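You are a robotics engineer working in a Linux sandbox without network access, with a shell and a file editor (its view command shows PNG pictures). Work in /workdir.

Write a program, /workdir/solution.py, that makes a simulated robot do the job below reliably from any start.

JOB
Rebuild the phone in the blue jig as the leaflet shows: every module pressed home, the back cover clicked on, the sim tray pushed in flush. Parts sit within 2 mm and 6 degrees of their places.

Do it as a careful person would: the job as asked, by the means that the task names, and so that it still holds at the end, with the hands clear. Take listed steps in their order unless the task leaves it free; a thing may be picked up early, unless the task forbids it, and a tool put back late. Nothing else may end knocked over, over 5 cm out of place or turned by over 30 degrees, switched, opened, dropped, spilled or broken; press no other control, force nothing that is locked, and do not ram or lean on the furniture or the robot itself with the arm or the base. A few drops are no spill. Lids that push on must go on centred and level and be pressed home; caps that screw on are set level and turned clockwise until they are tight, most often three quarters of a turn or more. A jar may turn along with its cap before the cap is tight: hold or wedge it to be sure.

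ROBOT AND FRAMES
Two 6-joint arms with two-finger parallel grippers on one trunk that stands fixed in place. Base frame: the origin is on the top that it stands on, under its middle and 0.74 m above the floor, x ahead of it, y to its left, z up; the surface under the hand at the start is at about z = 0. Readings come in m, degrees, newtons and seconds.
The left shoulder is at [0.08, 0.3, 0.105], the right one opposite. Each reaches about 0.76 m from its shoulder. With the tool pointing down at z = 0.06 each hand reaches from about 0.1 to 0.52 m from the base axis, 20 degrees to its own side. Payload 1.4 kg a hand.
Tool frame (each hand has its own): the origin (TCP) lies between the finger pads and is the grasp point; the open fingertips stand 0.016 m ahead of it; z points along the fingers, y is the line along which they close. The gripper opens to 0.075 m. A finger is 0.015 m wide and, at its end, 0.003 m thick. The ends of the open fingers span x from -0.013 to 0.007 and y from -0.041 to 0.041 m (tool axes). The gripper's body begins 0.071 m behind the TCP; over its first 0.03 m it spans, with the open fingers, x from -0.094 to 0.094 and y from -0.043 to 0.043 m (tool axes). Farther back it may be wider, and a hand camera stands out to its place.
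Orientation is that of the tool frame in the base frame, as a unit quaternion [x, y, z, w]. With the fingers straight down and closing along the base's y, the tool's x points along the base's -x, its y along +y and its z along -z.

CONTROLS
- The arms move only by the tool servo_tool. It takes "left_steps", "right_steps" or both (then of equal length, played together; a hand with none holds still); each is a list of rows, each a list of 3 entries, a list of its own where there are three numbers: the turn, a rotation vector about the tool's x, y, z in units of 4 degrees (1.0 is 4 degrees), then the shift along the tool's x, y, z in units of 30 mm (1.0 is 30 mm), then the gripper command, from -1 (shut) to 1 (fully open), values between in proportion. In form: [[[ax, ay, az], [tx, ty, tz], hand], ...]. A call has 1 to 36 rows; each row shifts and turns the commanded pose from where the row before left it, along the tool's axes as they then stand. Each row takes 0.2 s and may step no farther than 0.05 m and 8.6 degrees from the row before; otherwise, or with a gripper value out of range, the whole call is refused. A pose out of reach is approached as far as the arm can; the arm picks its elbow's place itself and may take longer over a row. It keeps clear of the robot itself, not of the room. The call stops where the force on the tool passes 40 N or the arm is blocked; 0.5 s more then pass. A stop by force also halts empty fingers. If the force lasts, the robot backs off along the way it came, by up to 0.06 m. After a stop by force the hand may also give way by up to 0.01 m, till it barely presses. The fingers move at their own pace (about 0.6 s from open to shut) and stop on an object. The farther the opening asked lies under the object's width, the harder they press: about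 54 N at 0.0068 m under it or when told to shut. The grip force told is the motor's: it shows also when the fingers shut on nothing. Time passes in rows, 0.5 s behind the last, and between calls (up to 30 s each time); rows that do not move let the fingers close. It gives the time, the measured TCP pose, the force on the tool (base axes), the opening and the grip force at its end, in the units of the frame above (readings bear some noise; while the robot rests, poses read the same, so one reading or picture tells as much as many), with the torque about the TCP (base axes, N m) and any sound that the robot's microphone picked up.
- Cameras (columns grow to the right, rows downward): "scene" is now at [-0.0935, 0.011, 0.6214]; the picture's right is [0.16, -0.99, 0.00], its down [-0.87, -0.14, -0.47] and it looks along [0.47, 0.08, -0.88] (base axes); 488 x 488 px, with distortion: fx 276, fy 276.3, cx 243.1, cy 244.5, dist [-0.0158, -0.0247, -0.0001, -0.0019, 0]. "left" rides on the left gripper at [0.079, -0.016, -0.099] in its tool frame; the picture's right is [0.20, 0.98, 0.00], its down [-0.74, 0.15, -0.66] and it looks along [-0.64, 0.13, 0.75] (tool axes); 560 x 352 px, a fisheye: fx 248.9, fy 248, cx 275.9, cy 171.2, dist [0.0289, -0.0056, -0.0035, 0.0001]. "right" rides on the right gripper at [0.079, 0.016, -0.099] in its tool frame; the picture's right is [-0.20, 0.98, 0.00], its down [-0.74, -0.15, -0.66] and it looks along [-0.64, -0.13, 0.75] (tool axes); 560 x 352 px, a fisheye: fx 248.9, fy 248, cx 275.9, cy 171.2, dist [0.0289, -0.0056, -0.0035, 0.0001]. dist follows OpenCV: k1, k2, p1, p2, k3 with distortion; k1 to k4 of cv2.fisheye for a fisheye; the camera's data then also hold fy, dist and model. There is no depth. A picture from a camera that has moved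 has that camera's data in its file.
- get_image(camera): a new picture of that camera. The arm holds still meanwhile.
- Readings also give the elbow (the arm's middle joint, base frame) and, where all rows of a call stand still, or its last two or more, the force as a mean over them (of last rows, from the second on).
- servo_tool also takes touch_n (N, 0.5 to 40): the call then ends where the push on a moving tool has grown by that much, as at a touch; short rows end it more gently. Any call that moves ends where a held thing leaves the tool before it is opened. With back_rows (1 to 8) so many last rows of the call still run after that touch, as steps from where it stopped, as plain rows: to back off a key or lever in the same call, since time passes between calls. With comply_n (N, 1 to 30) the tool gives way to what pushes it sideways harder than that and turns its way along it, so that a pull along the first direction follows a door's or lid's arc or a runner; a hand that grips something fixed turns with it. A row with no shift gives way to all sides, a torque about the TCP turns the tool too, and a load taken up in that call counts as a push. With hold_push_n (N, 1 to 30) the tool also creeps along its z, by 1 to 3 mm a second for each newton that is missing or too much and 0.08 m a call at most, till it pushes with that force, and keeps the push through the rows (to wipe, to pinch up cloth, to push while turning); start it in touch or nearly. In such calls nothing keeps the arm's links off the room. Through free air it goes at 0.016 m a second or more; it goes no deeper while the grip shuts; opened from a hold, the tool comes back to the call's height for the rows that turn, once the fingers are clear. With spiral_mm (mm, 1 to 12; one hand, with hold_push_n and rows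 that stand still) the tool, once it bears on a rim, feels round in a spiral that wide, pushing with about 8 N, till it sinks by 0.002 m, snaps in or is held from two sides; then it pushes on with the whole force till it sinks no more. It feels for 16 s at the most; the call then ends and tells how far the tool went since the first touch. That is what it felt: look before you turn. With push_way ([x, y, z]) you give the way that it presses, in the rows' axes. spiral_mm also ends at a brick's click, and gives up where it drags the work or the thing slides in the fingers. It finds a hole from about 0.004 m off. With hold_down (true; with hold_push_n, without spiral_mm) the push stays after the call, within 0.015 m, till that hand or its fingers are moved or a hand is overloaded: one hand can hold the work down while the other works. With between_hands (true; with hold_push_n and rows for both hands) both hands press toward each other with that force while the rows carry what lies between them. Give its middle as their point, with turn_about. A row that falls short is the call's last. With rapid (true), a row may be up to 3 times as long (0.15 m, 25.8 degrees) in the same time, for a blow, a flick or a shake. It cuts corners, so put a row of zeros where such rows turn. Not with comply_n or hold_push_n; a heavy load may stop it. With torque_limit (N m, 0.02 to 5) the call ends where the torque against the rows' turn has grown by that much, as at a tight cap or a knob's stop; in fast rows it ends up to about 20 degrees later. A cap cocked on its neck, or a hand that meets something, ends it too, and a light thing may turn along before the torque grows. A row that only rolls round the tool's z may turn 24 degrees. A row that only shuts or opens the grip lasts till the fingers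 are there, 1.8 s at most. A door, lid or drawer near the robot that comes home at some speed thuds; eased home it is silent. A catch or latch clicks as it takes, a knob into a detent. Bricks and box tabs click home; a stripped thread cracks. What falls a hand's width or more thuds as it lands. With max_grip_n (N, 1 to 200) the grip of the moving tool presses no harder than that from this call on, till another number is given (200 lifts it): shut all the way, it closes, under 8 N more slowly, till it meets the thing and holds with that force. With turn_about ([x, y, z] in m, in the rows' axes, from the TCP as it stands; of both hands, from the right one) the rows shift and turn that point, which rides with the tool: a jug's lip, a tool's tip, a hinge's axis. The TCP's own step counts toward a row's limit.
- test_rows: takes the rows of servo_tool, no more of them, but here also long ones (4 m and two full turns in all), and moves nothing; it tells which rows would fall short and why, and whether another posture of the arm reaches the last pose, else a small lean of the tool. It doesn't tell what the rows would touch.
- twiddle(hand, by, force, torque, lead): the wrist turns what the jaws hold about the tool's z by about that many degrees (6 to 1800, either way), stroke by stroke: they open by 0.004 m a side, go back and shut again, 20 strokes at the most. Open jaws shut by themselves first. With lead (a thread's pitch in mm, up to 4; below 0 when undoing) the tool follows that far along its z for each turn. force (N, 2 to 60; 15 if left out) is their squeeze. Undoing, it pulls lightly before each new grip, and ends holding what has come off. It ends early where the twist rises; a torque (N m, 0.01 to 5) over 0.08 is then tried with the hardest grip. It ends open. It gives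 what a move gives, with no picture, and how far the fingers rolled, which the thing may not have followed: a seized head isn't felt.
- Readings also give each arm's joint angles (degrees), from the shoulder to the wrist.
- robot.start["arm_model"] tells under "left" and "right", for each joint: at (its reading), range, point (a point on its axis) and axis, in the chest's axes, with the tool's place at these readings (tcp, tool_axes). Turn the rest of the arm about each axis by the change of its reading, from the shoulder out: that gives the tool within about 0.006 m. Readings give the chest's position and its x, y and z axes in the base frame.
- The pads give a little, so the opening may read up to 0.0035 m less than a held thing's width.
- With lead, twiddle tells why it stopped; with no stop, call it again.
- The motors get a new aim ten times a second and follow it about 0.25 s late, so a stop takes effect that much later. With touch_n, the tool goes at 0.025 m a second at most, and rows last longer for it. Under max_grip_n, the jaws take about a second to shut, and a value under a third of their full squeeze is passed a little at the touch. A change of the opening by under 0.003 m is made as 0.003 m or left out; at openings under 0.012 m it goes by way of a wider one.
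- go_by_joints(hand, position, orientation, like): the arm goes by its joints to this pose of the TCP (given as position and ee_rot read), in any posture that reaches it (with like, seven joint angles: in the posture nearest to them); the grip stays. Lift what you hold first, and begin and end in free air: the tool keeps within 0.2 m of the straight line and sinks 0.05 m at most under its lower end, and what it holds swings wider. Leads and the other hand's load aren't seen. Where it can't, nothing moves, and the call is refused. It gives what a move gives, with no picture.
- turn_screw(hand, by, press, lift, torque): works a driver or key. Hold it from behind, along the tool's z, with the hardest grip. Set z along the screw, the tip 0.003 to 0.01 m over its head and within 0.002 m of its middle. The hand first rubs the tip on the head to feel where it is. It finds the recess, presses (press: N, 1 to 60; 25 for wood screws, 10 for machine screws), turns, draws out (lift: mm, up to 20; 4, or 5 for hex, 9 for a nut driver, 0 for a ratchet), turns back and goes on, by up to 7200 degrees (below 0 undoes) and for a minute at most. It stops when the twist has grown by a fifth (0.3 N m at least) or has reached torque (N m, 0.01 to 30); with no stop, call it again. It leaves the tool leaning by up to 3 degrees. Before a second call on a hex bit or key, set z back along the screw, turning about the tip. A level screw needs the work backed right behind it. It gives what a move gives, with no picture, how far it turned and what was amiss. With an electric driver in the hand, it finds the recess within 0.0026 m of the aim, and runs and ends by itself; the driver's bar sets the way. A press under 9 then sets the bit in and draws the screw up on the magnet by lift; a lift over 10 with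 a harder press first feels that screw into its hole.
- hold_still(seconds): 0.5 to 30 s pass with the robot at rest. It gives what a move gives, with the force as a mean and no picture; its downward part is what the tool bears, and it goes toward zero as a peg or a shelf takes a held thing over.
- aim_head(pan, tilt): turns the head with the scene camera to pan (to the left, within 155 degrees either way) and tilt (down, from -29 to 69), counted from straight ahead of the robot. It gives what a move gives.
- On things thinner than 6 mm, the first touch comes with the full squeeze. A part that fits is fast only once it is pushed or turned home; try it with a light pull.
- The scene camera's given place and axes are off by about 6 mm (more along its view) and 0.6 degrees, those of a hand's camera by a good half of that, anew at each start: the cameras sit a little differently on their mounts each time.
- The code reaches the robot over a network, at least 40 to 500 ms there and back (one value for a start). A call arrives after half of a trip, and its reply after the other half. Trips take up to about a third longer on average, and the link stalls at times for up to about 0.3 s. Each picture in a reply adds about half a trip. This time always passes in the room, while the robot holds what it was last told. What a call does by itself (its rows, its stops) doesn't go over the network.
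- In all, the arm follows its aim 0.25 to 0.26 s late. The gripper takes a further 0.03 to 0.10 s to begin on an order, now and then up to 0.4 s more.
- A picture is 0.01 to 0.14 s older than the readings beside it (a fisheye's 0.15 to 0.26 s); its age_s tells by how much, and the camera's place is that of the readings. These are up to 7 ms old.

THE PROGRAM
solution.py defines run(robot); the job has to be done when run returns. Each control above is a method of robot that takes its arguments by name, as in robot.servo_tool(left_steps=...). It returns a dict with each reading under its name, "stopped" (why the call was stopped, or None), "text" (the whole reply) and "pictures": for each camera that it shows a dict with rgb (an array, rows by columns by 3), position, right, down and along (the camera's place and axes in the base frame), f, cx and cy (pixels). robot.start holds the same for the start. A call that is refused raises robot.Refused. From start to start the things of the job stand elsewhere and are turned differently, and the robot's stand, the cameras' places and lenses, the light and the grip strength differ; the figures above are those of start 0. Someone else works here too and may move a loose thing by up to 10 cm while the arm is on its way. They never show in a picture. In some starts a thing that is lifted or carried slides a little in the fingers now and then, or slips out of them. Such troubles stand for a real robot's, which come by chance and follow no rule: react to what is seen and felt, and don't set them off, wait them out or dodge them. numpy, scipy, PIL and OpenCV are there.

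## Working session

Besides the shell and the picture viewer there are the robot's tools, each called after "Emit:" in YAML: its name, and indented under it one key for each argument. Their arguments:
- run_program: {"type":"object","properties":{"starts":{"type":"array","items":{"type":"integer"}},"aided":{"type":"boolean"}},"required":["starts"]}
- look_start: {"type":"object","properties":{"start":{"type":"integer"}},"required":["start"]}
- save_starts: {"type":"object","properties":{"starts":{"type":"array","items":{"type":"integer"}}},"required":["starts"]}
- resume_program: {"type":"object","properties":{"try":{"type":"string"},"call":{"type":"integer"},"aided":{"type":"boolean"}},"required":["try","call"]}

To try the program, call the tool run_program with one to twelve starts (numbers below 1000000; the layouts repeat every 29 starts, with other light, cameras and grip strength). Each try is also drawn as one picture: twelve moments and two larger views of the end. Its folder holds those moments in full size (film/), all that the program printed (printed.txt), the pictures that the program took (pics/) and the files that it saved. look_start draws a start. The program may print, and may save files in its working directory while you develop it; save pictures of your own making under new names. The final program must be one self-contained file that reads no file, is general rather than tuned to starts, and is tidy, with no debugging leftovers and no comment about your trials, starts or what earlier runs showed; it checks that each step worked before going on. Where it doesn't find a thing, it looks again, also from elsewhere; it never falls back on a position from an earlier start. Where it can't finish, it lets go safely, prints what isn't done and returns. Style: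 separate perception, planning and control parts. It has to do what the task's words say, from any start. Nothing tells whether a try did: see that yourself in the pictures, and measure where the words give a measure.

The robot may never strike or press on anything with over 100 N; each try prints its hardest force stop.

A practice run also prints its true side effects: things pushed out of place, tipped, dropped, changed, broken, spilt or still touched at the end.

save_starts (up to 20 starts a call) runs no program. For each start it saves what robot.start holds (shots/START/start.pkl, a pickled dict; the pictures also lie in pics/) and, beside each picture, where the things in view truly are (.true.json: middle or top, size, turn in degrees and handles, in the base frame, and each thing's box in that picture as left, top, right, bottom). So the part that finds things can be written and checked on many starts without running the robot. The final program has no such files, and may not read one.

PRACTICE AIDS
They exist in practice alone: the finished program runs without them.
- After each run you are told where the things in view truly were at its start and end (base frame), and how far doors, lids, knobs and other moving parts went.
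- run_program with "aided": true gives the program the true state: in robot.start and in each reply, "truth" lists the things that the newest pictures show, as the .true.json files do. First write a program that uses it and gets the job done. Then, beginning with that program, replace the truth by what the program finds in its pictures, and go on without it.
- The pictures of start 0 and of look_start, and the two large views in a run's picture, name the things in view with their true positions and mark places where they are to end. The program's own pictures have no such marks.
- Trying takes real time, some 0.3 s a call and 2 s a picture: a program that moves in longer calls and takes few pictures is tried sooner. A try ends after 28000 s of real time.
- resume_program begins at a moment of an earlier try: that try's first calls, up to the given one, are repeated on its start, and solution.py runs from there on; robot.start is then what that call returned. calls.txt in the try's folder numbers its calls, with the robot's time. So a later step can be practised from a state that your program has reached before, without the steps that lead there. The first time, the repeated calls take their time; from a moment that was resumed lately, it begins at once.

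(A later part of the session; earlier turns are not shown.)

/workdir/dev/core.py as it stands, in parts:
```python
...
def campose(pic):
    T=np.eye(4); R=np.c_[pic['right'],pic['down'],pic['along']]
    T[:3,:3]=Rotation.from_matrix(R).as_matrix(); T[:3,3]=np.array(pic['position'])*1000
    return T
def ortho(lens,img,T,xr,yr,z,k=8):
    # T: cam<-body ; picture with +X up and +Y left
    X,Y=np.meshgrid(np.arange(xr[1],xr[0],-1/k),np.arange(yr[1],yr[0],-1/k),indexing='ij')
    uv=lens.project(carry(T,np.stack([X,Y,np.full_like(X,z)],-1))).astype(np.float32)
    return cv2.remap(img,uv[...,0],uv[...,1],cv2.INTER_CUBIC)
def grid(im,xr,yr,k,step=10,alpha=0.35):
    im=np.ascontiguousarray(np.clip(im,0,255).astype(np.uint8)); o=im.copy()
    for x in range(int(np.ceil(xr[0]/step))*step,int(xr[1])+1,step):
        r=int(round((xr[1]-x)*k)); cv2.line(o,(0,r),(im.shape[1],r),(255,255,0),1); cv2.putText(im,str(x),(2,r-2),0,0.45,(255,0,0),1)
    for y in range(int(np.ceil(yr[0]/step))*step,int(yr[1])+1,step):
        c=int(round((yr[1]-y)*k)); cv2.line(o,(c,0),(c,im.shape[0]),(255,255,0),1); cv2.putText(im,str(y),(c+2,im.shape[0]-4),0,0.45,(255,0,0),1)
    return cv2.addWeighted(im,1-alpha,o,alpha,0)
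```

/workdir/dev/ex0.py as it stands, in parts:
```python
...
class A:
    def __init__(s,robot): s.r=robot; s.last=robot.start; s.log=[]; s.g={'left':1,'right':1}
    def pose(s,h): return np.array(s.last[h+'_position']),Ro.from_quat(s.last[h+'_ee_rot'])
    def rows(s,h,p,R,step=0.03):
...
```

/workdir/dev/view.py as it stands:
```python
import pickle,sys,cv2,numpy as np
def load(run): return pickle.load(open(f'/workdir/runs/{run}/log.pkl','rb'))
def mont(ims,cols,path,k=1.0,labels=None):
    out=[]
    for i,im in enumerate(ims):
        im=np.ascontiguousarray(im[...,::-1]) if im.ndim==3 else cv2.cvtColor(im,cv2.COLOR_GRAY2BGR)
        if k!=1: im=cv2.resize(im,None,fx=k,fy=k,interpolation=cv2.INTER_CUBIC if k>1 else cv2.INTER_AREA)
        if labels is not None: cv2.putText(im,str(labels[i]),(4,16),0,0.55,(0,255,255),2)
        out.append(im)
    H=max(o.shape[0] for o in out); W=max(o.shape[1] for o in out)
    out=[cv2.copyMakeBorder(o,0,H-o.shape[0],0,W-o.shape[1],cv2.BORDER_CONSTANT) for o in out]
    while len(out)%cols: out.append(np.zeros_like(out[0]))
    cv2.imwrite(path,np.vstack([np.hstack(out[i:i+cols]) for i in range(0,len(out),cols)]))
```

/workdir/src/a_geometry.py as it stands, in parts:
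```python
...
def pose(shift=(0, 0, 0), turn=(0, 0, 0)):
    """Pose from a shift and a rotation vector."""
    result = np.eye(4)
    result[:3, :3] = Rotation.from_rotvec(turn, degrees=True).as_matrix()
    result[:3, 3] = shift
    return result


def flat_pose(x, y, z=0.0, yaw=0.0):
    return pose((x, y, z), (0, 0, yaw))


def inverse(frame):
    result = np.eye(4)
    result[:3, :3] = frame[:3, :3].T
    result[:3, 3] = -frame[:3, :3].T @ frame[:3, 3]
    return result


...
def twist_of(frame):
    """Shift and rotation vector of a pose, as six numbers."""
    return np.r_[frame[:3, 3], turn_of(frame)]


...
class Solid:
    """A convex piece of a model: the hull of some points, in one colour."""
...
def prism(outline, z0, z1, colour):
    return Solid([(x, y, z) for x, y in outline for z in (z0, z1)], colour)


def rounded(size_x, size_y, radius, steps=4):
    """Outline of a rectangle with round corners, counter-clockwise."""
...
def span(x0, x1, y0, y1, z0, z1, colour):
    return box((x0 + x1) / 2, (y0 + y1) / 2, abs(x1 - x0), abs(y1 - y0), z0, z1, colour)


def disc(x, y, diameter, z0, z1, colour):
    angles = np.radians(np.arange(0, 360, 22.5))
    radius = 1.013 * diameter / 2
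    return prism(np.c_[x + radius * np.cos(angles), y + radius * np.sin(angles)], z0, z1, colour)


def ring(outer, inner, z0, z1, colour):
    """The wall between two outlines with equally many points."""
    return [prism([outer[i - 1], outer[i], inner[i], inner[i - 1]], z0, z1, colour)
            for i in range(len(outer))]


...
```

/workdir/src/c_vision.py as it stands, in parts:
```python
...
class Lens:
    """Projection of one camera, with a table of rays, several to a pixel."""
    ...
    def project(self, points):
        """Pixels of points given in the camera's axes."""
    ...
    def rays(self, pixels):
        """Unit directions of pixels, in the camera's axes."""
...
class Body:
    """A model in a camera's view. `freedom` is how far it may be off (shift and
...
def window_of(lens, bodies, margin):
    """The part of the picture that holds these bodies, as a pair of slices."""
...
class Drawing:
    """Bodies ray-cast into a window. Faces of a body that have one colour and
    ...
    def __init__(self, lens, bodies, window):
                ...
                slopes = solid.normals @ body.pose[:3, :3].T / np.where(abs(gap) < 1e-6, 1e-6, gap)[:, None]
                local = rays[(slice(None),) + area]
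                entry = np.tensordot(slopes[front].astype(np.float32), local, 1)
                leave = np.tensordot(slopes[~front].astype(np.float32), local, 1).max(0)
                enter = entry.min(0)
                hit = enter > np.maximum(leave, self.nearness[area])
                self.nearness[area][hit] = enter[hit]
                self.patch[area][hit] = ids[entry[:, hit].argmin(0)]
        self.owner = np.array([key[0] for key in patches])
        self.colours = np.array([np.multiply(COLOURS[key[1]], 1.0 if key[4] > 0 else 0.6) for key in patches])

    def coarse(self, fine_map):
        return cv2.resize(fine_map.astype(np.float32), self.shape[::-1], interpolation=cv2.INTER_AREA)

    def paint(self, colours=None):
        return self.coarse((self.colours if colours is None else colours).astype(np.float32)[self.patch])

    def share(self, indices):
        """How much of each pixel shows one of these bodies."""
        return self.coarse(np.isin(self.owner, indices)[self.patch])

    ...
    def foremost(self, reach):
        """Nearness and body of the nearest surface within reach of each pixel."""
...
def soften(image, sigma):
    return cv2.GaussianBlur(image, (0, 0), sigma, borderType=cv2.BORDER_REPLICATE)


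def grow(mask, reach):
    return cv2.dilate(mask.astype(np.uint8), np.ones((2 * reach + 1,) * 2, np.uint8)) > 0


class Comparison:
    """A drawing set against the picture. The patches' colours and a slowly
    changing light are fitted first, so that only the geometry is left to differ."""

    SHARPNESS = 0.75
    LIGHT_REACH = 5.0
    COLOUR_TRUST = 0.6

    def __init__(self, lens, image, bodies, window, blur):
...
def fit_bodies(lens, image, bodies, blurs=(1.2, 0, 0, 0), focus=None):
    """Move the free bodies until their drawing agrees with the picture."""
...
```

View /tmp/a.png

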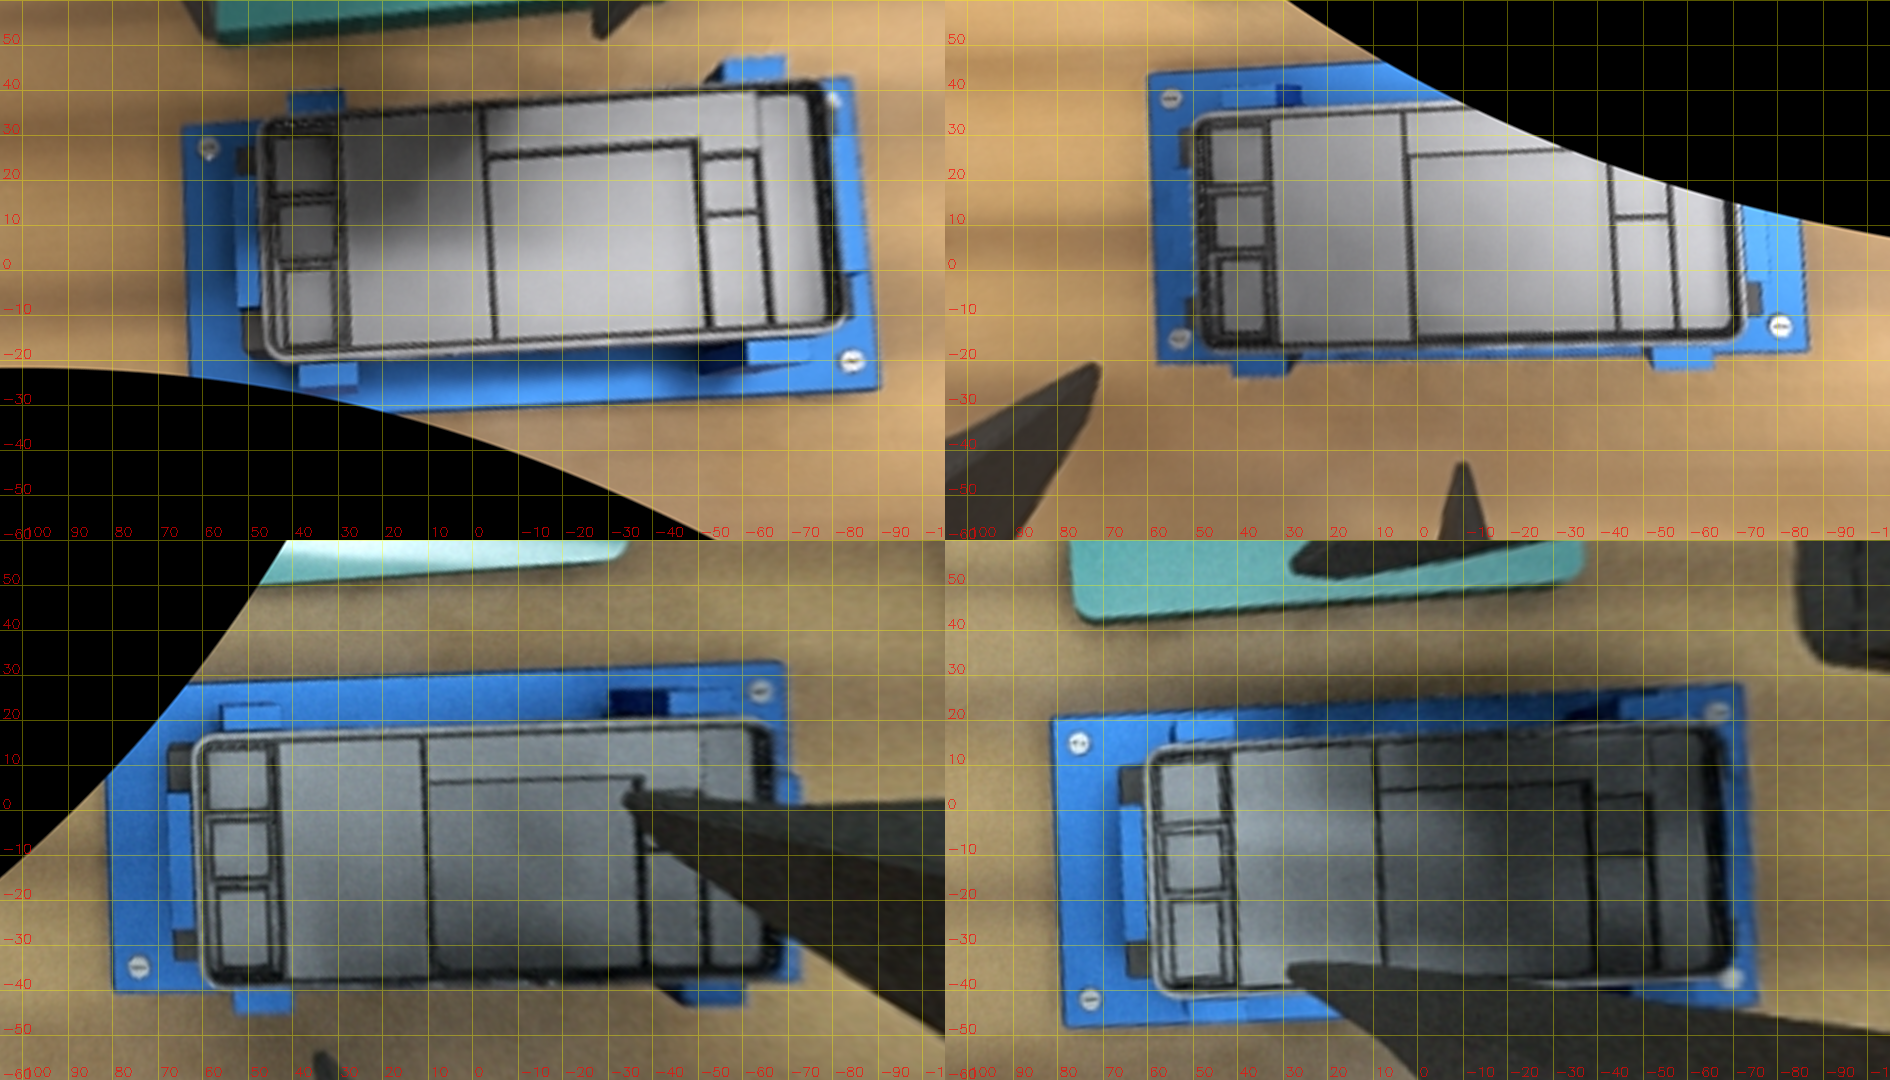

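```bash
cd /workdir/src; cat > b_models.py <<'E'


COLOURS = {
    "table": (185, 150, 100), "finger": (62, 60, 58), "blue": (55, 125, 215), "pad": (62, 62, 62),
    "screw": (205, 205, 205), "case": (165, 165, 165), "deck": (150, 152, 156), "rib": (62, 62, 64),
    "slot": (15, 15, 15), "pink": (200, 155, 170), "post": (170, 130, 140), "green": (40, 125, 70),
    "navy": (70, 95, 170), "chip": (65, 65, 68), "die": (100, 100, 108), "gold": (220, 175, 60),
    "steel": (200, 200, 202), "copper": (215, 125, 65), "white": (225, 225, 215), "black": (55, 55, 55),
    "red": (190, 55, 50), "glass": (50, 52, 65), "yellow": (240, 200, 60), "orange": (230, 140, 40),
    "teal": (65, 165, 160), "print": (130, 130, 130),
}
E
cd ../dev; cat > jigm.py <<'E'
from core import *
JP=dict(bx=82,by=182,bz=6,sx=34,sy=84,sd=6.5,sz=7.2,px=48,py=144,pz=21.5,
 cx0=30.2,cx1=36,cy=52,cw=14,cz=26,ey0=66.2,ey1=72,ew=32,ez=26,
 fr=6,fz=27.5,deck=28,rim_o=1.4,rim_i=2.6,rimz=30,
 w=0.8,y1=46.4,y2=13.3,y3=-34.5,y4=-48,xb=17,xm=13,xs=0,h1=29.3,h2=29.3,h3=29.8,h4=29.5,h5=29.5,hc=29.8,
 a0=10.8,a1=26,ay0=48,ay1=62, b0=-4.5,b1=9,by0=48,by1=61.5, c0=-25.5,c1=-6.5,cy0=48.5,cy1=60.5,
 ty=28,tw=16.5,tz0=24.5,tz1=26.8)
def jig(p):
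    g=type('P',(),p); S=[box(0,0,g.bx,g.by,0,g.bz,'blue'),box(0,0,g.px,g.py,g.bz,g.pz,'pad')]
    for a in (1,-1):
        S.append(span(-g.ew/2,g.ew/2,a*g.ey0,a*g.ey1,g.bz,g.ez,'blue'))
        for b in (1,-1):
            S.append(disc(a*g.sx,b*g.sy,g.sd,g.bz,g.sz,'screw'))
            S.append(span(a*g.cx0,a*g.cx1,b*g.cy-g.cw/2,b*g.cy+g.cw/2,g.bz,g.cz,'blue'))
    S.append(box(0,0,60,132,22,g.fz,'case',g.fr))
    o=rounded(60-2*g.rim_o,132-2*g.rim_o,g.fr-g.rim_o,3); i=rounded(60-2*g.rim_i,132-2*g.rim_i,g.fr-g.rim_i,3)
    S.append(prism(i,26,g.deck,'deck')); S+=ring(o,i,26,g.rimz,'rib')
    w=g.w; e=27.5
    def rx(x0,x1,y,h): S.append(span(x0,x1,y-w/2,y+w/2,26,h,'rib'))
    def ry(x,y0,y1,h): S.append(span(x-w/2,x+w/2,y0,y1,26,h,'rib'))
    rx(-e,e,g.y1,g.h1); rx(-e,e,g.y2,g.h2); rx(-e,g.xb,g.y3,g.h3); ry(g.xb,g.y3,g.y2,g.h3)
    rx(-e,g.xm,g.y4,g.h4); ry(g.xm,g.y4,g.y3,g.h5); ry(g.xs,g.y4,g.y3,g.h5)
    for x0,x1,y0,y1 in ((g.a0,g.a1,g.ay0,g.ay1),(g.b0,g.b1,g.by0,g.by1),(g.c0,g.c1,g.cy0,g.cy1)):
        rx(x0,x1,y0,g.hc); rx(x0,x1,y1,g.hc); ry(x0,y0,y1,g.hc); ry(x1,y0,y1,g.hc)
    S.append(span(-30.03,-29,g.ty-g.tw/2,g.ty+g.tw/2,g.tz0,g.tz1,'slot'))
    return S
def fingers(opening,grow_=2.5):
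    out=[]
    for s in (1,-1):
        o=opening/2
        pts=[(x,s*(o+y),z) for z,xs,ys in ((16+grow_,(-5-grow_,3+grow_),(-grow_,3+grow_)),(-60,(-20-grow_,20+grow_),(-grow_,28+grow_))) for x in xs for y in ys]
        out.append(Solid(pts,'finger'))
    return out
def toolpose(st,h):
    T=np.eye(4); T[:3,:3]=Rotation.from_quat(st[h+'_ee_rot']).as_matrix(); T[:3,3]=np.array(st[h+'_position'])*1000
    return T
def search(lens,img,bodies,idx,reach=45,rolls=(-6,-3,0,3,6),k=2):
    # 2D search: rotate the camera so that the drawing lands on the picture
    best=None; base=[b.pose.copy() for b in bodies]
    def feat(im): 
        im=np.log(im+15); return soften(im,1.2*k/2)-soften(im,4*k)
    F=cv2.resize(feat(img)*lens.usable[...,None],None,fx=1/k,fy=1/k,interpolation=cv2.INTER_AREA).astype(np.float32)
    F=cv2.copyMakeBorder(F,reach//k,reach//k,reach//k,reach//k,cv2.BORDER_CONSTANT)
    b=bodies[idx]; c=b.pose[:3,3]/np.linalg.norm(b.pose[:3,3])
    for roll in rolls:
        b.pose=pose(turn=c*roll)@base[idx]
        w=window_of(lens,[b],8); w=tuple(slice(s.start//k*k,s.stop//k*k) for s in w)
        d=Drawing(lens,[b],w); t=cv2.resize(feat(d.paint()),None,fx=1/k,fy=1/k,interpolation=cv2.INTER_AREA)
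        sub=F[w[0].start//k:w[0].stop//k+2*(reach//k),w[1].start//k:w[1].stop//k+2*(reach//k)]
        r=cv2.matchTemplate(sub,t,cv2.TM_CCORR_NORMED); _,m,_,loc=cv2.minMaxLoc(r)
        if best is None or m>best[0]:
            mid=np.array([w[1].start+w[1].stop,w[0].start+w[0].stop])/2; a=lens.rays(mid); a2=lens.rays(mid+(np.array(loc)-reach//k)*k)
            best=(m,pose(turn=np.degrees(np.cross(a,a2)))@b.pose)
    b.pose=best[1]; return best[0]
def show(lens,img,bodies,focus,m=8):
    w=window_of(lens,focus,m); s=Comparison(lens,img,bodies,w,0)
    return np.vstack([s.seen,s.model,128+2*s.error*s.valid[...,None]]).clip(0,255).astype(np.uint8)
E
cat > t2.py <<'E'
from jigm import *
L=load('004_start1')['log']
lens=Lens(L[0]['pic']); J=flat_pose(318,20); S=jig(JP)
views=[];out=[]
for i,l in enumerate(L):
    if l['tag']!='jig' or i in (1,2,3,9,10,11): continue
    p=l['pic']; C=inverse(campose(p)); img=p['rgb'].astype(np.float32); t=time.time()
    b=Body(S,C@J,(20,20,20,8,8,8),(0,0,28)); f=Body(fingers(75),C@toolpose(l['st'],l['h']),mask=True)
    m=search(lens,img,[b,f],0); t1=time.time()
    fit_bodies(lens,img,[b,f],(5,5,5,3,3,3,2,2,1.2,1.2,0,0,0))
    print(i,'%.2f'%m,twist_of(campose(p)@b.pose@inverse(J)@J)[:],'%.2f'%b.match,b.spread,'%.1f %.1f'%(t1-t,time.time()-t1))
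    views.append((i,b.pose))
    if i in (0,12,48,52,54,15): out.append(show(lens,img,[b,f],[b]))
pickle.dump(views,open('jv.pkl','wb'))
mont(out,6,'/tmp/a.png',1.2)
E
python3 t2.py
```

```text
0 0.29 [328.85   1.46  -3.08  -1.18   1.99   3.58] 0.55 [0.03 0.03 0.05 0.05 0.08 0.03] 0.1 0.9
4 0.19 [331.95  -1.15   9.35 -12.27  -4.75   1.45] 0.09 [0.03 0.04 0.06 0.06 0.08 0.04] 0.1 1.1
5 0.18 [333.64  33.92   8.64  -0.16  -5.94   6.16] 0.24 [0.05 0.03 0.06 0.05 0.07 0.05] 0.1 1.0
6 0.19 [304.6    1.37   4.83  -2.32   8.69   6.54] 0.44 [0.08 0.04 0.11 0.09 0.17 0.07] 0.2 0.8
7 0.49 [329.75   6.19  -1.36  -4.65   0.33   2.7 ] 0.71 [0.03 0.06 0.08 0.09 0.08 0.04] 0.1 0.7
8 0.54 [329.6    3.57  -0.87  -5.82   0.61   2.43] 0.72 [0.04 0.05 0.1  0.09 0.08 0.04] 0.1 0.6
12 0.46 [325.2    8.2   -9.8   -3.05   0.92   2.55] 0.58 [0.02 0.03 0.06 0.06 0.1  0.03] 0.1 0.9
13 0.52 [331.01   4.12  -1.04  -4.93   0.29   2.35] 0.72 [0.03 0.06 0.09 0.09 0.08 0.04] 0.1 0.6
14 0.49 [331.25   3.5   -1.15  -4.93  -0.13   2.15] 0.59 [0.03 0.05 0.08 0.08 0.09 0.04] 0.1 0.8
15 0.26 [320.1   32.7   -8.98  -2.57   4.07   2.45] 0.40 [0.03 0.07 0.12 0.15 0.12 0.05] 0.1 0.8
47 0.40 [320.38   6.89  -0.31  -0.86  -1.63   2.93] 0.76 [0.02 0.02 0.04 0.05 0.09 0.03] 0.1 0.7
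48 0.40 [319.17   4.05   2.2   -3.95   2.12   1.25] 0.48 [0.04 0.02 0.04 0.04 0.06 0.04] 0.1 0.9
49 0.38 [317.01   3.67   4.38  -4.04   3.49   1.25] 0.41 [0.06 0.03 0.04 0.03 0.07 0.05] 0.1 0.9
50 0.32 [312.99   6.91  -2.47  -2.42   0.64   2.35] 0.64 [0.02 0.02 0.05 0.06 0.09 0.02] 0.1 0.9
51 0.35 [307.97   9.25  -2.88  -2.02   0.21   2.27] 0.61 [0.03 0.03 0.06 0.04 0.09 0.03] 0.1 0.7
52 0.40 [306.52  12.79  -4.98  -1.5   -0.02   2.48] 0.63 [0.03 0.02 0.07 0.06 0.11 0.03] 0.1 0.7
53 0.41 [304.58   8.8   -4.57  -1.62   0.95   2.25] 0.75 [0.02 0.04 0.06 0.07 0.09 0.03] 0.1 0.7
54 0.35 [306.78  14.47  -2.99  -2.14  -0.06   2.18] 0.67 [0.02 0.02 0.06 0.06 0.08 0.02] 0.1 1.0
```

View /tmp/a.png

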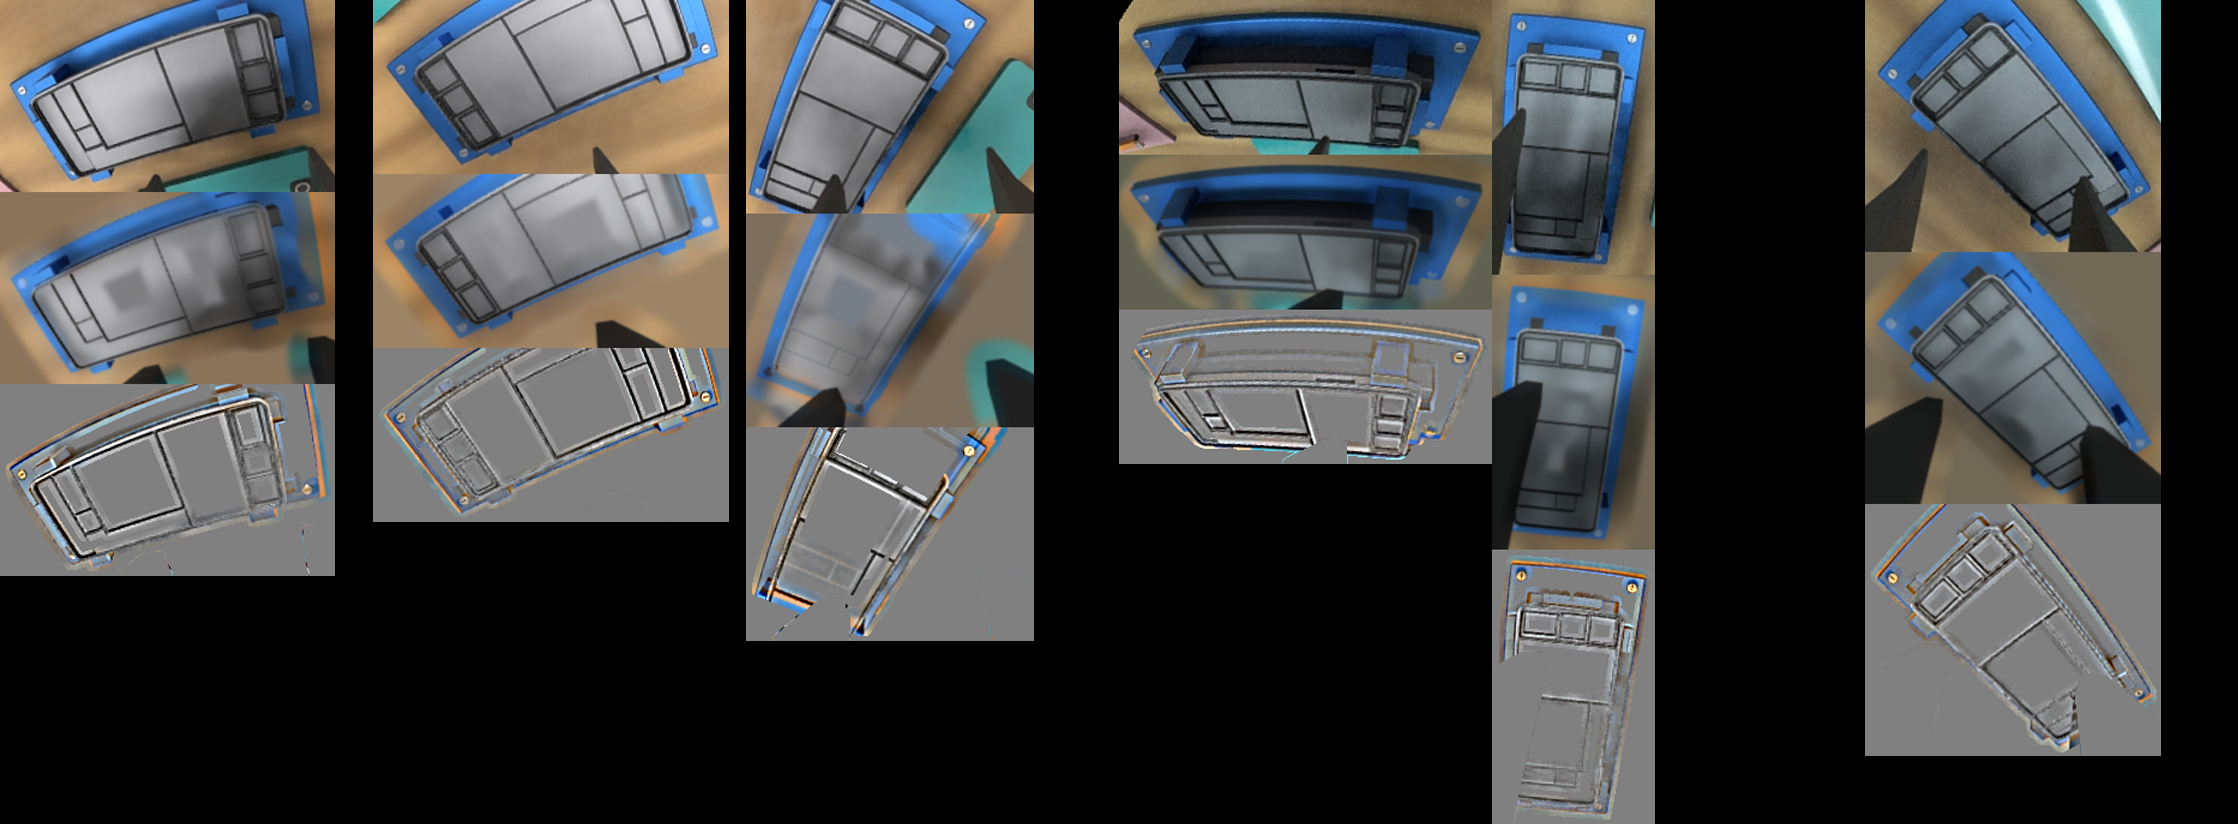

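```bash
cd /workdir/src; python3 - <<'E'
s=open('c_vision.py').read()
i=s.index('class Comparison:')
s=s[:i]+'''def image_flow(lens, body, points):
    """Pixels that points of a body move per mm of its shift and degree of its turn."""
    pivot = body.pose @ pose(body.pivot)
    axes, lever = pivot[:3, :3].T, points - pivot[:3, 3]
    motions = [np.broadcast_to(axis, points.shape) for axis in axes]
    motions += [np.radians(np.cross(axis, lever)) for axis in axes]
    here = lens.project(points)
    return np.stack([(lens.project(points + 0.01 * motion) - here) / 0.01 for motion in motions], -1)


def visible_area(lens, drawing, bodies, window, reach):
    hidden = drawing.share([i for i, body in enumerate(bodies) if body.mask]) > 0
    return lens.usable[window] & ~grow(hidden, reach)


def texture(image, scale):
    """Local contrasts of brightness and hue, at a reduced size."""
    logarithm = np.log(image + 20)
    grey = logarithm.mean(-1, keepdims=True)
    mixed = (0.6 * grey + 1.6 * (logarithm - grey)).astype(np.float32)
    if scale > 1:
        height, width = mixed.shape[0] // scale, mixed.shape[1] // scale
        mixed = cv2.resize(mixed[:height * scale, :width * scale], (width, height), interpolation=cv2.INTER_AREA)
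    return soften(mixed, 0.6) - soften(mixed, 3.0)


def align_body(lens, image, bodies, body, reach, scale):
    """Rough alignment from up to `reach` pixels off: small tiles of the drawing are
    matched all around their places, and the pose that suits most of them is taken."""
    half, radius = 5, int(np.ceil(reach / scale))
    window = window_of(lens, [body], (half + 2) * scale)
    window = tuple(slice(part.start // scale * scale, part.stop // scale * scale) for part in window)
    if min(part.stop - part.start for part in window) < (2 * half + 2) * scale:
        return 0.0
    drawing = Drawing(lens, [other for other in bodies if not other.mask], window)
    index = [other is body for other in bodies if not other.mask].index(True)
    drawn = texture(drawing.paint(), scale)
    border = radius + half
    seen = cv2.copyMakeBorder(texture(image, scale), *[border] * 4, cv2.BORDER_CONSTANT)
    nearness, owner = (layer[scale // 2::scale, scale // 2::scale] for layer in drawing.foremost(2 * scale))
    clear = visible_area(lens, Drawing(lens, bodies, window), bodies, window, 3 * scale)
    strength = np.linalg.norm(np.stack(np.gradient(drawn, axis=(0, 1)), -1), axis=(2, 3))
    strength *= (owner == index) & clear[scale // 2::scale, scale // 2::scale]
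    spots = np.argwhere(strength[half:-half, half:-half] > 0.04) + half
    if len(spots) < 12:
        return 0.0
    spots = spots[np.random.default_rng(0).permutation(len(spots))[:160]]
    origin = np.array([window[0].start, window[1].start]) // scale
    scores = []
    for row, column in spots:
        tile = drawn[row - half:row + half + 1, column - half:column + half + 1]
        top, left = origin + (row, column)
        area = seen[top:top + 2 * border + 1, left:left + 2 * border + 1]
        power = cv2.boxFilter((area ** 2).sum(-1), -1, tile.shape[:2], normalize=False)[half:-half, half:-half]
        own = (tile ** 2).sum()
        scores.append(cv2.matchTemplate(area, tile, cv2.TM_CCORR) / np.sqrt(own * (power + 0.15 * own)))
    scores = np.array(scores).reshape(len(spots), -1)
    liking = np.exp(9 * (scores - 0.5)) + 0.3
    shifts = np.stack(np.mgrid[-radius:radius + 1, -radius:radius + 1][::-1], -1).reshape(-1, 2).astype(float)
    pixels = (spots + origin)[:, ::-1] * scale + (scale - 1) / 2
    flow = image_flow(lens, body, lens.rays(pixels) / nearness[tuple(spots.T)][:, None]) / scale
    stiffness = np.diag(1 / np.square(body.freedom))
    gain = np.linalg.solve(np.einsum("pia,pib->ab", flow, flow) / len(spots) + 0.02 * stiffness, flow.mean(0).T)
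    votes = soften(np.log(liking).mean(0).reshape(2 * radius + 1, -1), 1.2).ravel()
    step = gain @ shifts[np.argmax(votes - 0.01 * np.einsum("si,ai,ab,bj,sj->s", shifts, gain, stiffness, gain, shifts))]
    for width in (4, 3, 3, 2, 2, 2, 1.4, 1.4, 1.4, 1, 1, 1, 1):
        apart = shifts - (flow @ step)[:, None]
        belief = liking * np.exp(-(apart ** 2).sum(-1) / (2 * width ** 2))
        belief /= belief.sum(1, keepdims=True) + 1e-9
        mean = np.einsum("ps,psi->pi", belief, apart)
        scatter = (apart * belief[..., None]).transpose(0, 2, 1) @ apart - mean[:, :, None] * mean[:, None]
        values, vectors = np.linalg.eigh(np.eye(2) - scatter / width ** 2)
        firmness = vectors * values.clip(0.25, 1)[:, None] @ vectors.transpose(0, 2, 1)
        trust = 0.2 / width ** 2
        information = trust * np.einsum("pia,pij,pjb->ab", flow, firmness, flow) + stiffness
        step = step + np.linalg.solve(information, trust * np.einsum("pia,pi->a", flow, mean) - stiffness @ step)
    body.pose = body.pose @ pose(body.pivot) @ pose(step[:3], step[3:]) @ inverse(pose(body.pivot))
    return float((belief * scores).sum(1).mean())


class Comparison:
    """A drawing set against the picture. The patches' colours, a slowly changing
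    light and the sharpness are fitted first, so that only the geometry is left to differ."""

    BLUR = 0.7
    LIGHT_REACH = 5.0
    COLOUR_TRUST = 0.6

    def __init__(self, lens, image, bodies, window):
        self.drawing = drawing = Drawing(lens, bodies, window)
        self.seen = image[window]
        prior = soften(drawing.paint(), self.BLUR)
        seams = (cv2.morphologyEx(drawing.patch.astype(np.float32), cv2.MORPH_GRADIENT, np.ones((3, 3), np.uint8)) > 0)
        self.valid = visible_area(lens, drawing, bodies, window, 3) & grow(drawing.coarse(seams) > 0, 2)
        model = self._fit_colours(prior)
        self.slope = np.stack(np.gradient(model, axis=(1, 0)), -1)
        crispness = model - soften(model, 0.9)
        amount = ((self.seen - model) * crispness)[self.valid].sum() / ((crispness[self.valid] ** 2).sum() + 1)
        self.model = model + np.clip(amount, -1.0, 1.0) * crispness
        self.error = self.seen - self.model
        contrast = cv2.dilate(np.linalg.norm(self.slope, axis=(2, 3)), np.ones((3, 3), np.uint8))
        self.weight = self.valid / (50 + (0.2 * contrast) ** 2 + soften((self.error ** 2).sum(-1), 0.8))

    def _fit_colours(self, prior):
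        drawing, used = self.drawing, self.valid.ravel()
        gain = (self.seen[self.valid].sum(0) + 1) / (prior[self.valid].sum(0) + 1)
        expected = drawing.colours * gain
        taps = cv2.getGaussianKernel(5, self.BLUR).ravel()
        height, width = drawing.shape
        down, across = (sparse.diags(taps, np.arange(-2, 3), (size, size)) for size in drawing.shape)
        cover = (sparse.kron(down, sparse.eye(width), "csr")[used] @
                 (sparse.kron(sparse.eye(height), across, "csr") @ drawing.cover()))
        cover = sparse.diags(1 / np.asarray(cover.sum(1)).ravel()) @ cover
        normal = (cover.T @ cover).toarray() + self.COLOUR_TRUST * np.eye(len(expected))
        weight = self.valid[..., None].astype(np.float32)
        brightness = soften(self.seen * weight, self.LIGHT_REACH) + 0.5
        self.light = np.ones_like(prior)
        for _ in range(3):
            target = (self.seen / self.light)[self.valid]
            self.colours = np.linalg.solve(normal, cover.T @ target + self.COLOUR_TRUST * expected).clip(1)
            model = soften(drawing.paint(self.colours), self.BLUR)
            self.light = brightness / (soften(model * weight, self.LIGHT_REACH) + 0.5)
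        return model * self.light


def fit_bodies(lens, image, bodies, rounds=4, focus=None):
    """Fine alignment: move the free bodies until their drawing agrees with the picture."""
    free = [(i, body, body.pose.copy()) for i, body in enumerate(bodies) if body.freedom is not None]
    for _ in range(rounds):
        window = window_of(lens, focus or [body for _, body, _ in free], 5)
        if min(part.stop - part.start for part in window) < 8:
            return
        state = Comparison(lens, image, bodies, window)
        nearness, owner = state.drawing.foremost(3)
        seen_slope = np.stack(np.gradient(state.seen, axis=(1, 0)), -1)
        largest = 0.0
        for index, body, start in free:
            mine = (owner == index) & state.valid
            flow = image_flow(lens, body, lens.pixel_rays[window][mine] / nearness[mine, None])
            change = -(state.slope[mine] @ flow)
            weighted = change * state.weight[mine, None, None] / 4
            information = np.einsum("pca,pcb->ab", weighted, change)
            pull = np.einsum("pca,pc->a", weighted, state.error[mine])
            stiffness = 1 / np.square(body.freedom)
            pivot = body.pose @ pose(body.pivot)
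            offset = twist_of(inverse(start @ pose(body.pivot)) @ pivot)
            covariance = np.linalg.inv(information + np.diag(stiffness))
            step = covariance @ (1.3 * pull - stiffness * offset)
            body.pose = pivot @ pose(step[:3], step[3:]) @ inverse(pose(body.pivot))
            body.spread = np.sqrt(np.diag(covariance))
            body.pixels = int(mine.sum())
            body.match = float((seen_slope[mine] * state.slope[mine]).sum() /
                               (np.linalg.norm(seen_slope[mine]) * np.linalg.norm(state.slope[mine]) + 1e-9))
            largest = max(largest, np.sqrt(np.square(flow @ step).sum() / max(body.pixels, 1)))
        if largest < 0.04:
            return
'''
open('c_vision.py','w').write(s)
E
cd ../dev; python3 - <<'E'
s=open('jigm.py').read()
i=s.index('def search'); j=s.index('def show')
s=s[:i]+s[j:].replace('w,0)','w)').replace('s.valid[...,None]','s.valid[...,None]')
open('jigm.py','w').write(s)
E
cat > t2.py <<'E'
from jigm import *
L=load('004_start1')['log']
lens=Lens(L[0]['pic']); J=flat_pose(318,20); S=jig(JP)
views=[];out=[]
for i,l in enumerate(L):
    if l['tag']!='jig' or i in (1,2,3,9,10,11): continue
    p=l['pic']; C=inverse(campose(p)); img=p['rgb'].astype(np.float32); t=time.time()
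    b=Body(S,C@J,(15,15,8,4,4,4),(0,0,28)); f=Body(fingers(75),C@toolpose(l['st'],l['h']),mask=True)
    m=[align_body(lens,img,[b,f],b,r,k) for r,k in ((60,3),(16,2),(6,1))]; t1=time.time()
    fit_bodies(lens,img,[b,f],6)
    print(i,np.array(m),twist_of(campose(p)@b.pose),'%.2f'%b.match,'%.1f %.1f'%(t1-t,time.time()-t1))
    views.append((i,b.pose))
pickle.dump(views,open('jv.pkl','wb'))
E
python3 t2.py
```

```text
0 [0.65 0.7  0.63] [328.77   1.06  -4.4   -2.06   4.43   2.72] 0.69 0.5 0.3
4 [0.2  0.45 0.47] [334.79  -0.47  -3.26  -3.04   3.87   2.85] 0.66 0.5 0.3
5 [0.23 0.2  0.22] [333.22  16.76   5.8   -5.84  -0.51   1.5 ] 0.38 0.5 0.3
6 [0.47 0.74 0.68] [320.93 -17.66 -20.19  -8.47   2.81   2.56] 0.61 0.5 0.2
7 [0.65 0.73 0.67] [330.04   7.43  -4.69  -3.4    2.39   2.9 ] 0.68 0.4 0.1
8 [0.69 0.76 0.68] [330.18   4.97  -4.9   -4.45   2.33   2.83] 0.69 0.4 0.1
12 [0.65 0.77 0.66] [325.04   8.32 -10.36  -3.07   1.1    2.58] 0.58 0.5 0.2
13 [0.67 0.75 0.68] [331.2    5.21  -4.35  -3.71   2.84   2.58] 0.69 0.4 0.2
14 [0.62 0.73 0.66] [331.55   4.32  -3.91  -3.84   3.51   2.61] 0.56 0.5 0.3
15 [0.55 0.56 0.45] [320.16  29.89 -10.98  -4.66   3.45   2.56] 0.54 0.5 0.3
47 [0.75 0.78 0.68] [320.43   6.82  -0.43  -0.94  -1.68   2.92] 0.77 0.4 0.2
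48 [0.57 0.62 0.54] [319.77   3.97   1.99  -4.14   2.39   1.09] 0.52 0.5 0.2
49 [0.52 0.52 0.47] [319.23   3.74   5.78  -3.98   0.31   1.34] 0.55 0.5 0.3
50 [0.73 0.76 0.65] [313.24   6.49  -2.88  -3.03   0.18   2.31] 0.65 0.5 0.2
51 [0.7  0.75 0.61] [307.95   8.81  -3.43  -2.34   0.25   2.29] 0.65 0.5 0.2
52 [0.73 0.76 0.65] [306.52  12.54  -5.35  -1.74   0.03   2.46] 0.65 0.5 0.1
53 [0.7  0.76 0.71] [304.62   8.75  -4.62  -1.62   0.89   2.24] 0.77 0.5 0.1
54 [0.74 0.75 0.66] [306.69  14.3   -3.28  -2.47   0.     2.2 ] 0.68 0.5 0.2
```

```bash
cd /workdir/src; sed -i 's/        self.owner = np.array(\[key\[0\] for key in patches\])/        self.keys = list(patches)\n&/' c_vision.py; cd ../dev; cat > calib.py <<'E'
from jigm import *
import multiprocessing as mp, copy
cv2.setNumThreads(1)
Lens.FINE=3
def same(a,b): return a.points.shape==b.points.shape and np.allclose(a.points,b.points)
def view_system(args):
    # returns normal equations over [dims, lens(4), pose(6)]
    vi=args; v=G['views'][vi]; lens=v['lens']; img=v['img']; S=G['S']
    b=Body(S,v['pose'],(3,3,3,2,2,2),G['pivot']); others=v['others']
    bodies=[b]+others
    fit_bodies(lens,img,bodies,2,focus=[b] if G['focus'] is None else [Body(G['focus'],b.pose)])
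    w=window_of(lens,[b] if G['focus'] is None else [Body(G['focus'],b.pose)],5)
    st=Comparison(lens,img,bodies,w); cmap=dict(zip(st.drawing.keys,st.colours)); gain=np.median(st.colours/st.drawing.colours,0)
    def paint(Sx,ww):
        d=Drawing(lens,[Body(Sx,b.pose)]+others,ww)
        return soften(d.paint(np.array([cmap.get(k,c*gain) for k,c in zip(d.keys,d.colours)])),0.7)
    cols=[]; V=st.valid
    for (Sp,Sm,ch) in G['pert']:
        Jd=np.zeros_like(st.seen)
        if ch:
            ww=window_of(lens,[Body(ch,b.pose)],3)
            ww=tuple(slice(max(a.start,c.start),min(a.stop,c.stop)) for a,c in zip(ww,w))
            if min(a.stop-a.start for a in ww)>2:
                loc=tuple(slice(a.start-c.start,a.stop-c.start) for a,c in zip(ww,w))
                Jd[loc]=(paint(Sp,ww)-paint(Sm,ww))/(2*G['d'])*st.light[loc]
        cols.append(Jd[V])
    near,owner=st.drawing.foremost(3); mine=(owner==0)[V]
    pts=lens.pixel_rays[w][V]/np.maximum(near[V],1e-3)[:,None]
    uv=(lens.project(pts)-lens.centre); r2=((uv/lens.focal)**2).sum(1,keepdims=True)
    fl=np.concatenate([np.stack([uv/lens.focal[0],np.tile([1.,0],(len(uv),1)),np.tile([0,1.],(len(uv),1)),uv*r2*0.01],-1),image_flow(lens,b,pts)],-1)
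    Jp=-(st.slope[V]@fl)*mine[:,None,None]
    Jall=np.concatenate([np.stack(cols,-1),Jp],-1); W=st.weight[V]/4
    Jw=(Jall*W[:,None,None]).reshape(-1,Jall.shape[-1])
    H=Jw.T@Jall.reshape(-1,Jall.shape[-1]); g=Jw.T@st.error[V].ravel()
    return H,g,b.pose,b.match
G={}
def calibrate(build,P,names,views,iters=3,pivot=(0,0,0),sig=0.5,lensfree=False,focus=None,d=0.15,over=1.3):
    P=dict(P)
    for it in range(iters):
        t=time.time(); S=build(P); pert=[]
        for n in names:
            Sp=build({**P,n:P[n]+d}); Sm=build({**P,n:P[n]-d})
            pert.append((Sp,Sm,[x for a,c in zip(Sp,Sm) if not same(a,c) for x in (a,c)]))
        G.update(views=views,S=S,pert=pert,pivot=pivot,d=d,focus=focus)
        with mp.Pool(2) as pool: res=pool.map(view_system,range(len(views)))
        nd=len(names); lenses=list({id(v['lens']):v['lens'] for v in views}.values()); N=nd+4*len(lenses)+6*len(views)
        H=np.zeros((N,N)); g=np.zeros(N)
        for i,(h,gg,T,m) in enumerate(res):
            li=[id(x) for x in lenses].index(id(views[i]['lens']))
            ix=np.r_[np.arange(nd),nd+4*li+np.arange(4),nd+4*len(lenses)+6*i+np.arange(6)]
            H[np.ix_(ix,ix)]+=h; g[ix]+=gg
        pr=np.r_[np.full(nd,1/sig**2),np.full(4*len(lenses),1e-1 if lensfree else 1e9),np.full(6*len(views),1.)]
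        C=np.linalg.inv(H+np.diag(pr)); dx=over*C@g; sd=np.sqrt(np.diag(C))
        for k,n in enumerate(names): P[n]=round(float(P[n]+np.clip(dx[k],-0.7,0.7)),2)
        for i,v in enumerate(views):
            s=dx[nd+4*len(lenses)+6*i:][:6]; v['pose']=res[i][2]@pose(pivot)@pose(s[:3],s[3:])@inverse(pose(pivot))
        if lensfree:
            for li,l in enumerate(lenses):
                s=dx[nd+4*li:][:4]
                new=Lens(dict(f=l.focal[0]+s[0],fy=l.focal[1]+s[0],cx=l.centre[0]+s[1],cy=l.centre[1]+s[2],dist=l.dist+[0.01*s[3],0,0,0],model='fisheye',rgb=np.zeros((l.height,l.width))))
                l.__dict__.update(new.__dict__); print('  lens',l.focal,l.centre,'%.4f'%l.dist[0],sd[nd+4*li:][:4])
        print('it',it,'match %.3f'%np.mean([r[3] for r in res]),'maxstep %.2f'%np.abs(dx[:nd]).max(),'%.0fs'%(time.time()-t),flush=True)
    print(', '.join(f'{n}={P[n]}'+('' if sd[k]<0.08 else '(%.1f)'%sd[k]) for k,n in enumerate(names)))
    return P
E
cat > t3.py <<'E'
from calib import *
L=load('004_start1')['log']
lens={h:Lens(L[0]['pic']) for h in ('left','right')}
views=[]
for i,T in pickle.load(open('jv.pkl','rb')):
    if i in (5,6,8,14): continue
    l=L[i]; C=inverse(campose(l['pic']))
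    views.append(dict(i=i,lens=lens[l['h']],img=l['pic']['rgb'].astype(np.float32),pose=T,others=[Body(fingers(75),C@toolpose(l['st'],l['h']),mask=True)]))
P=calibrate(jig,JP,[n for n in JP if n not in ('fz',)],views,5,(0,0,28))
pickle.dump((P,[(v['i'],v['pose']) for v in views]),open('jv2.pkl','wb'))
E
export OMP_NUM_THREADS=1 OPENBLAS_NUM_THREADS=1; python3 t3.py
```

```text
it 0 match 0.654 maxstep 0.65 12s
it 1 match 0.721 maxstep 0.60 14s
it 2 match 0.754 maxstep 0.57 15s
it 3 match 0.773 maxstep 0.52 15s
it 4 match 0.784 maxstep 0.45 14s
bx=83.61, by=180.87, bz=5.59, sx=34.31, sy=82.6, sd=5.62, sz=7.43, px=50.72, py=144.92, pz=21.77, cx0=30.5, cx1=36.19, cy=51.41, cw=13.95, cz=26.64, ey0=66.77, ey1=72.44, ew=32.38, ez=26.81, fr=5.26, deck=27.58, rim_o=1.52, rim_i=2.54, rimz=30.03, w=1.25, y1=46.49, y2=12.17, y3=-36.02, y4=-49.54, xb=16.41, xm=12.91, xs=-0.52, h1=30.29, h2=29.82, h3=28.75, h4=28.66, h5=28.32, hc=28.55, a0=10.96, a1=26.33, ay0=47.8, ay1=62.65, b0=-4.96, b1=8.98, by0=48.19, by1=62.11, c0=-26.34, c1=-6.96, cy0=48.97, cy1=61.09, ty=29.11(0.1), tw=16.93(0.2), tz0=24.97, tz1=26.79
```

```bash
cd /workdir/dev; cat > t4.py <<'E'
from calib import *
L=load('004_start1')['log']
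lens={h:Lens(L[0]['pic']) for h in ('left','right')}
views=[]
P,vs=pickle.load(open('jv2.pkl','rb'))
for i,T in vs:
    l=L[i]; C=inverse(campose(l['pic']))
    views.append(dict(i=i,lens=lens[l['h']],img=l['pic']['rgb'].astype(np.float32),pose=T,others=[Body(fingers(75),C@toolpose(l['st'],l['h']),mask=True)]))
P=calibrate(jig,P,[n for n in JP if n not in ('fz',)],views,8,(0,0,28),lensfree=True)
pickle.dump((P,[(v['i'],v['pose']) for v in views]),open('jv3.pkl','wb'))
out=[]
for v in views:
    if v['i'] in (0,12,52,48):
        out.append(grid(ortho(v['lens'],(v['img']/255)**0.7*255,v['pose'],(-34,34),(-70,70),29,7),(-34,34),(-70,70),7,alpha=0.15))
        b=Body(jig(P),v['pose']); w=(slice(0,352),slice(0,560)); s=Comparison(v['lens'],v['img'],[b]+v['others'],w)
        out.append(ortho(v['lens'],(s.model.clip(0,255)/255)**0.7*255,v['pose'],(-34,34),(-70,70),29,7).clip(0,255).astype(np.uint8))
mont(out,2,'/tmp/a.png')
E
export OMP_NUM_THREADS=1 OPENBLAS_NUM_THREADS=1; python3 t4.py | tail -8
```

```text
it 5 match 0.789 maxstep 0.09 17s
  lens [247.09 246.19] [273.84 170.56] 0.0300 [0.3  0.46 0.4  0.06]
  lens [246.31 245.41] [271.   168.82] 0.0274 [0.3  0.38 0.33 0.06]
it 6 match 0.789 maxstep 0.08 17s
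  lens [247.11 246.21] [273.71 170.5 ] 0.0300 [0.3  0.46 0.4  0.06]
  lens [246.35 245.45] [270.81 168.73] 0.0273 [0.3  0.38 0.33 0.06]
it 7 match 0.789 maxstep 0.09 15s
bx=83.95, by=181.22, bz=5.27, sx=34.38, sy=82.81, sd=5.68, sz=7.31, px=52.12, py=144.9, pz=21.84, cx0=30.49, cx1=36.21, cy=51.38, cw=13.95, cz=26.62, ey0=66.76, ey1=72.39, ew=32.39, ez=26.87, fr=5.2, deck=27.49, rim_o=1.74, rim_i=2.62, rimz=30.05, w=1.35, y1=46.43, y2=12.0, y3=-36.24, y4=-49.78, xb=16.39, xm=12.9, xs=-0.62, h1=30.33, h2=29.51, h3=28.21, h4=28.2, h5=27.87, hc=28.0, a0=10.92, a1=26.32, ay0=47.51, ay1=62.55, b0=-5.12, b1=8.88, by0=48.14, by1=62.04, c0=-26.27, c1=-7.18, cy0=49.01, cy1=61.06, ty=29.2(0.1), tw=16.89(0.2), tz0=24.99, tz1=26.84
```

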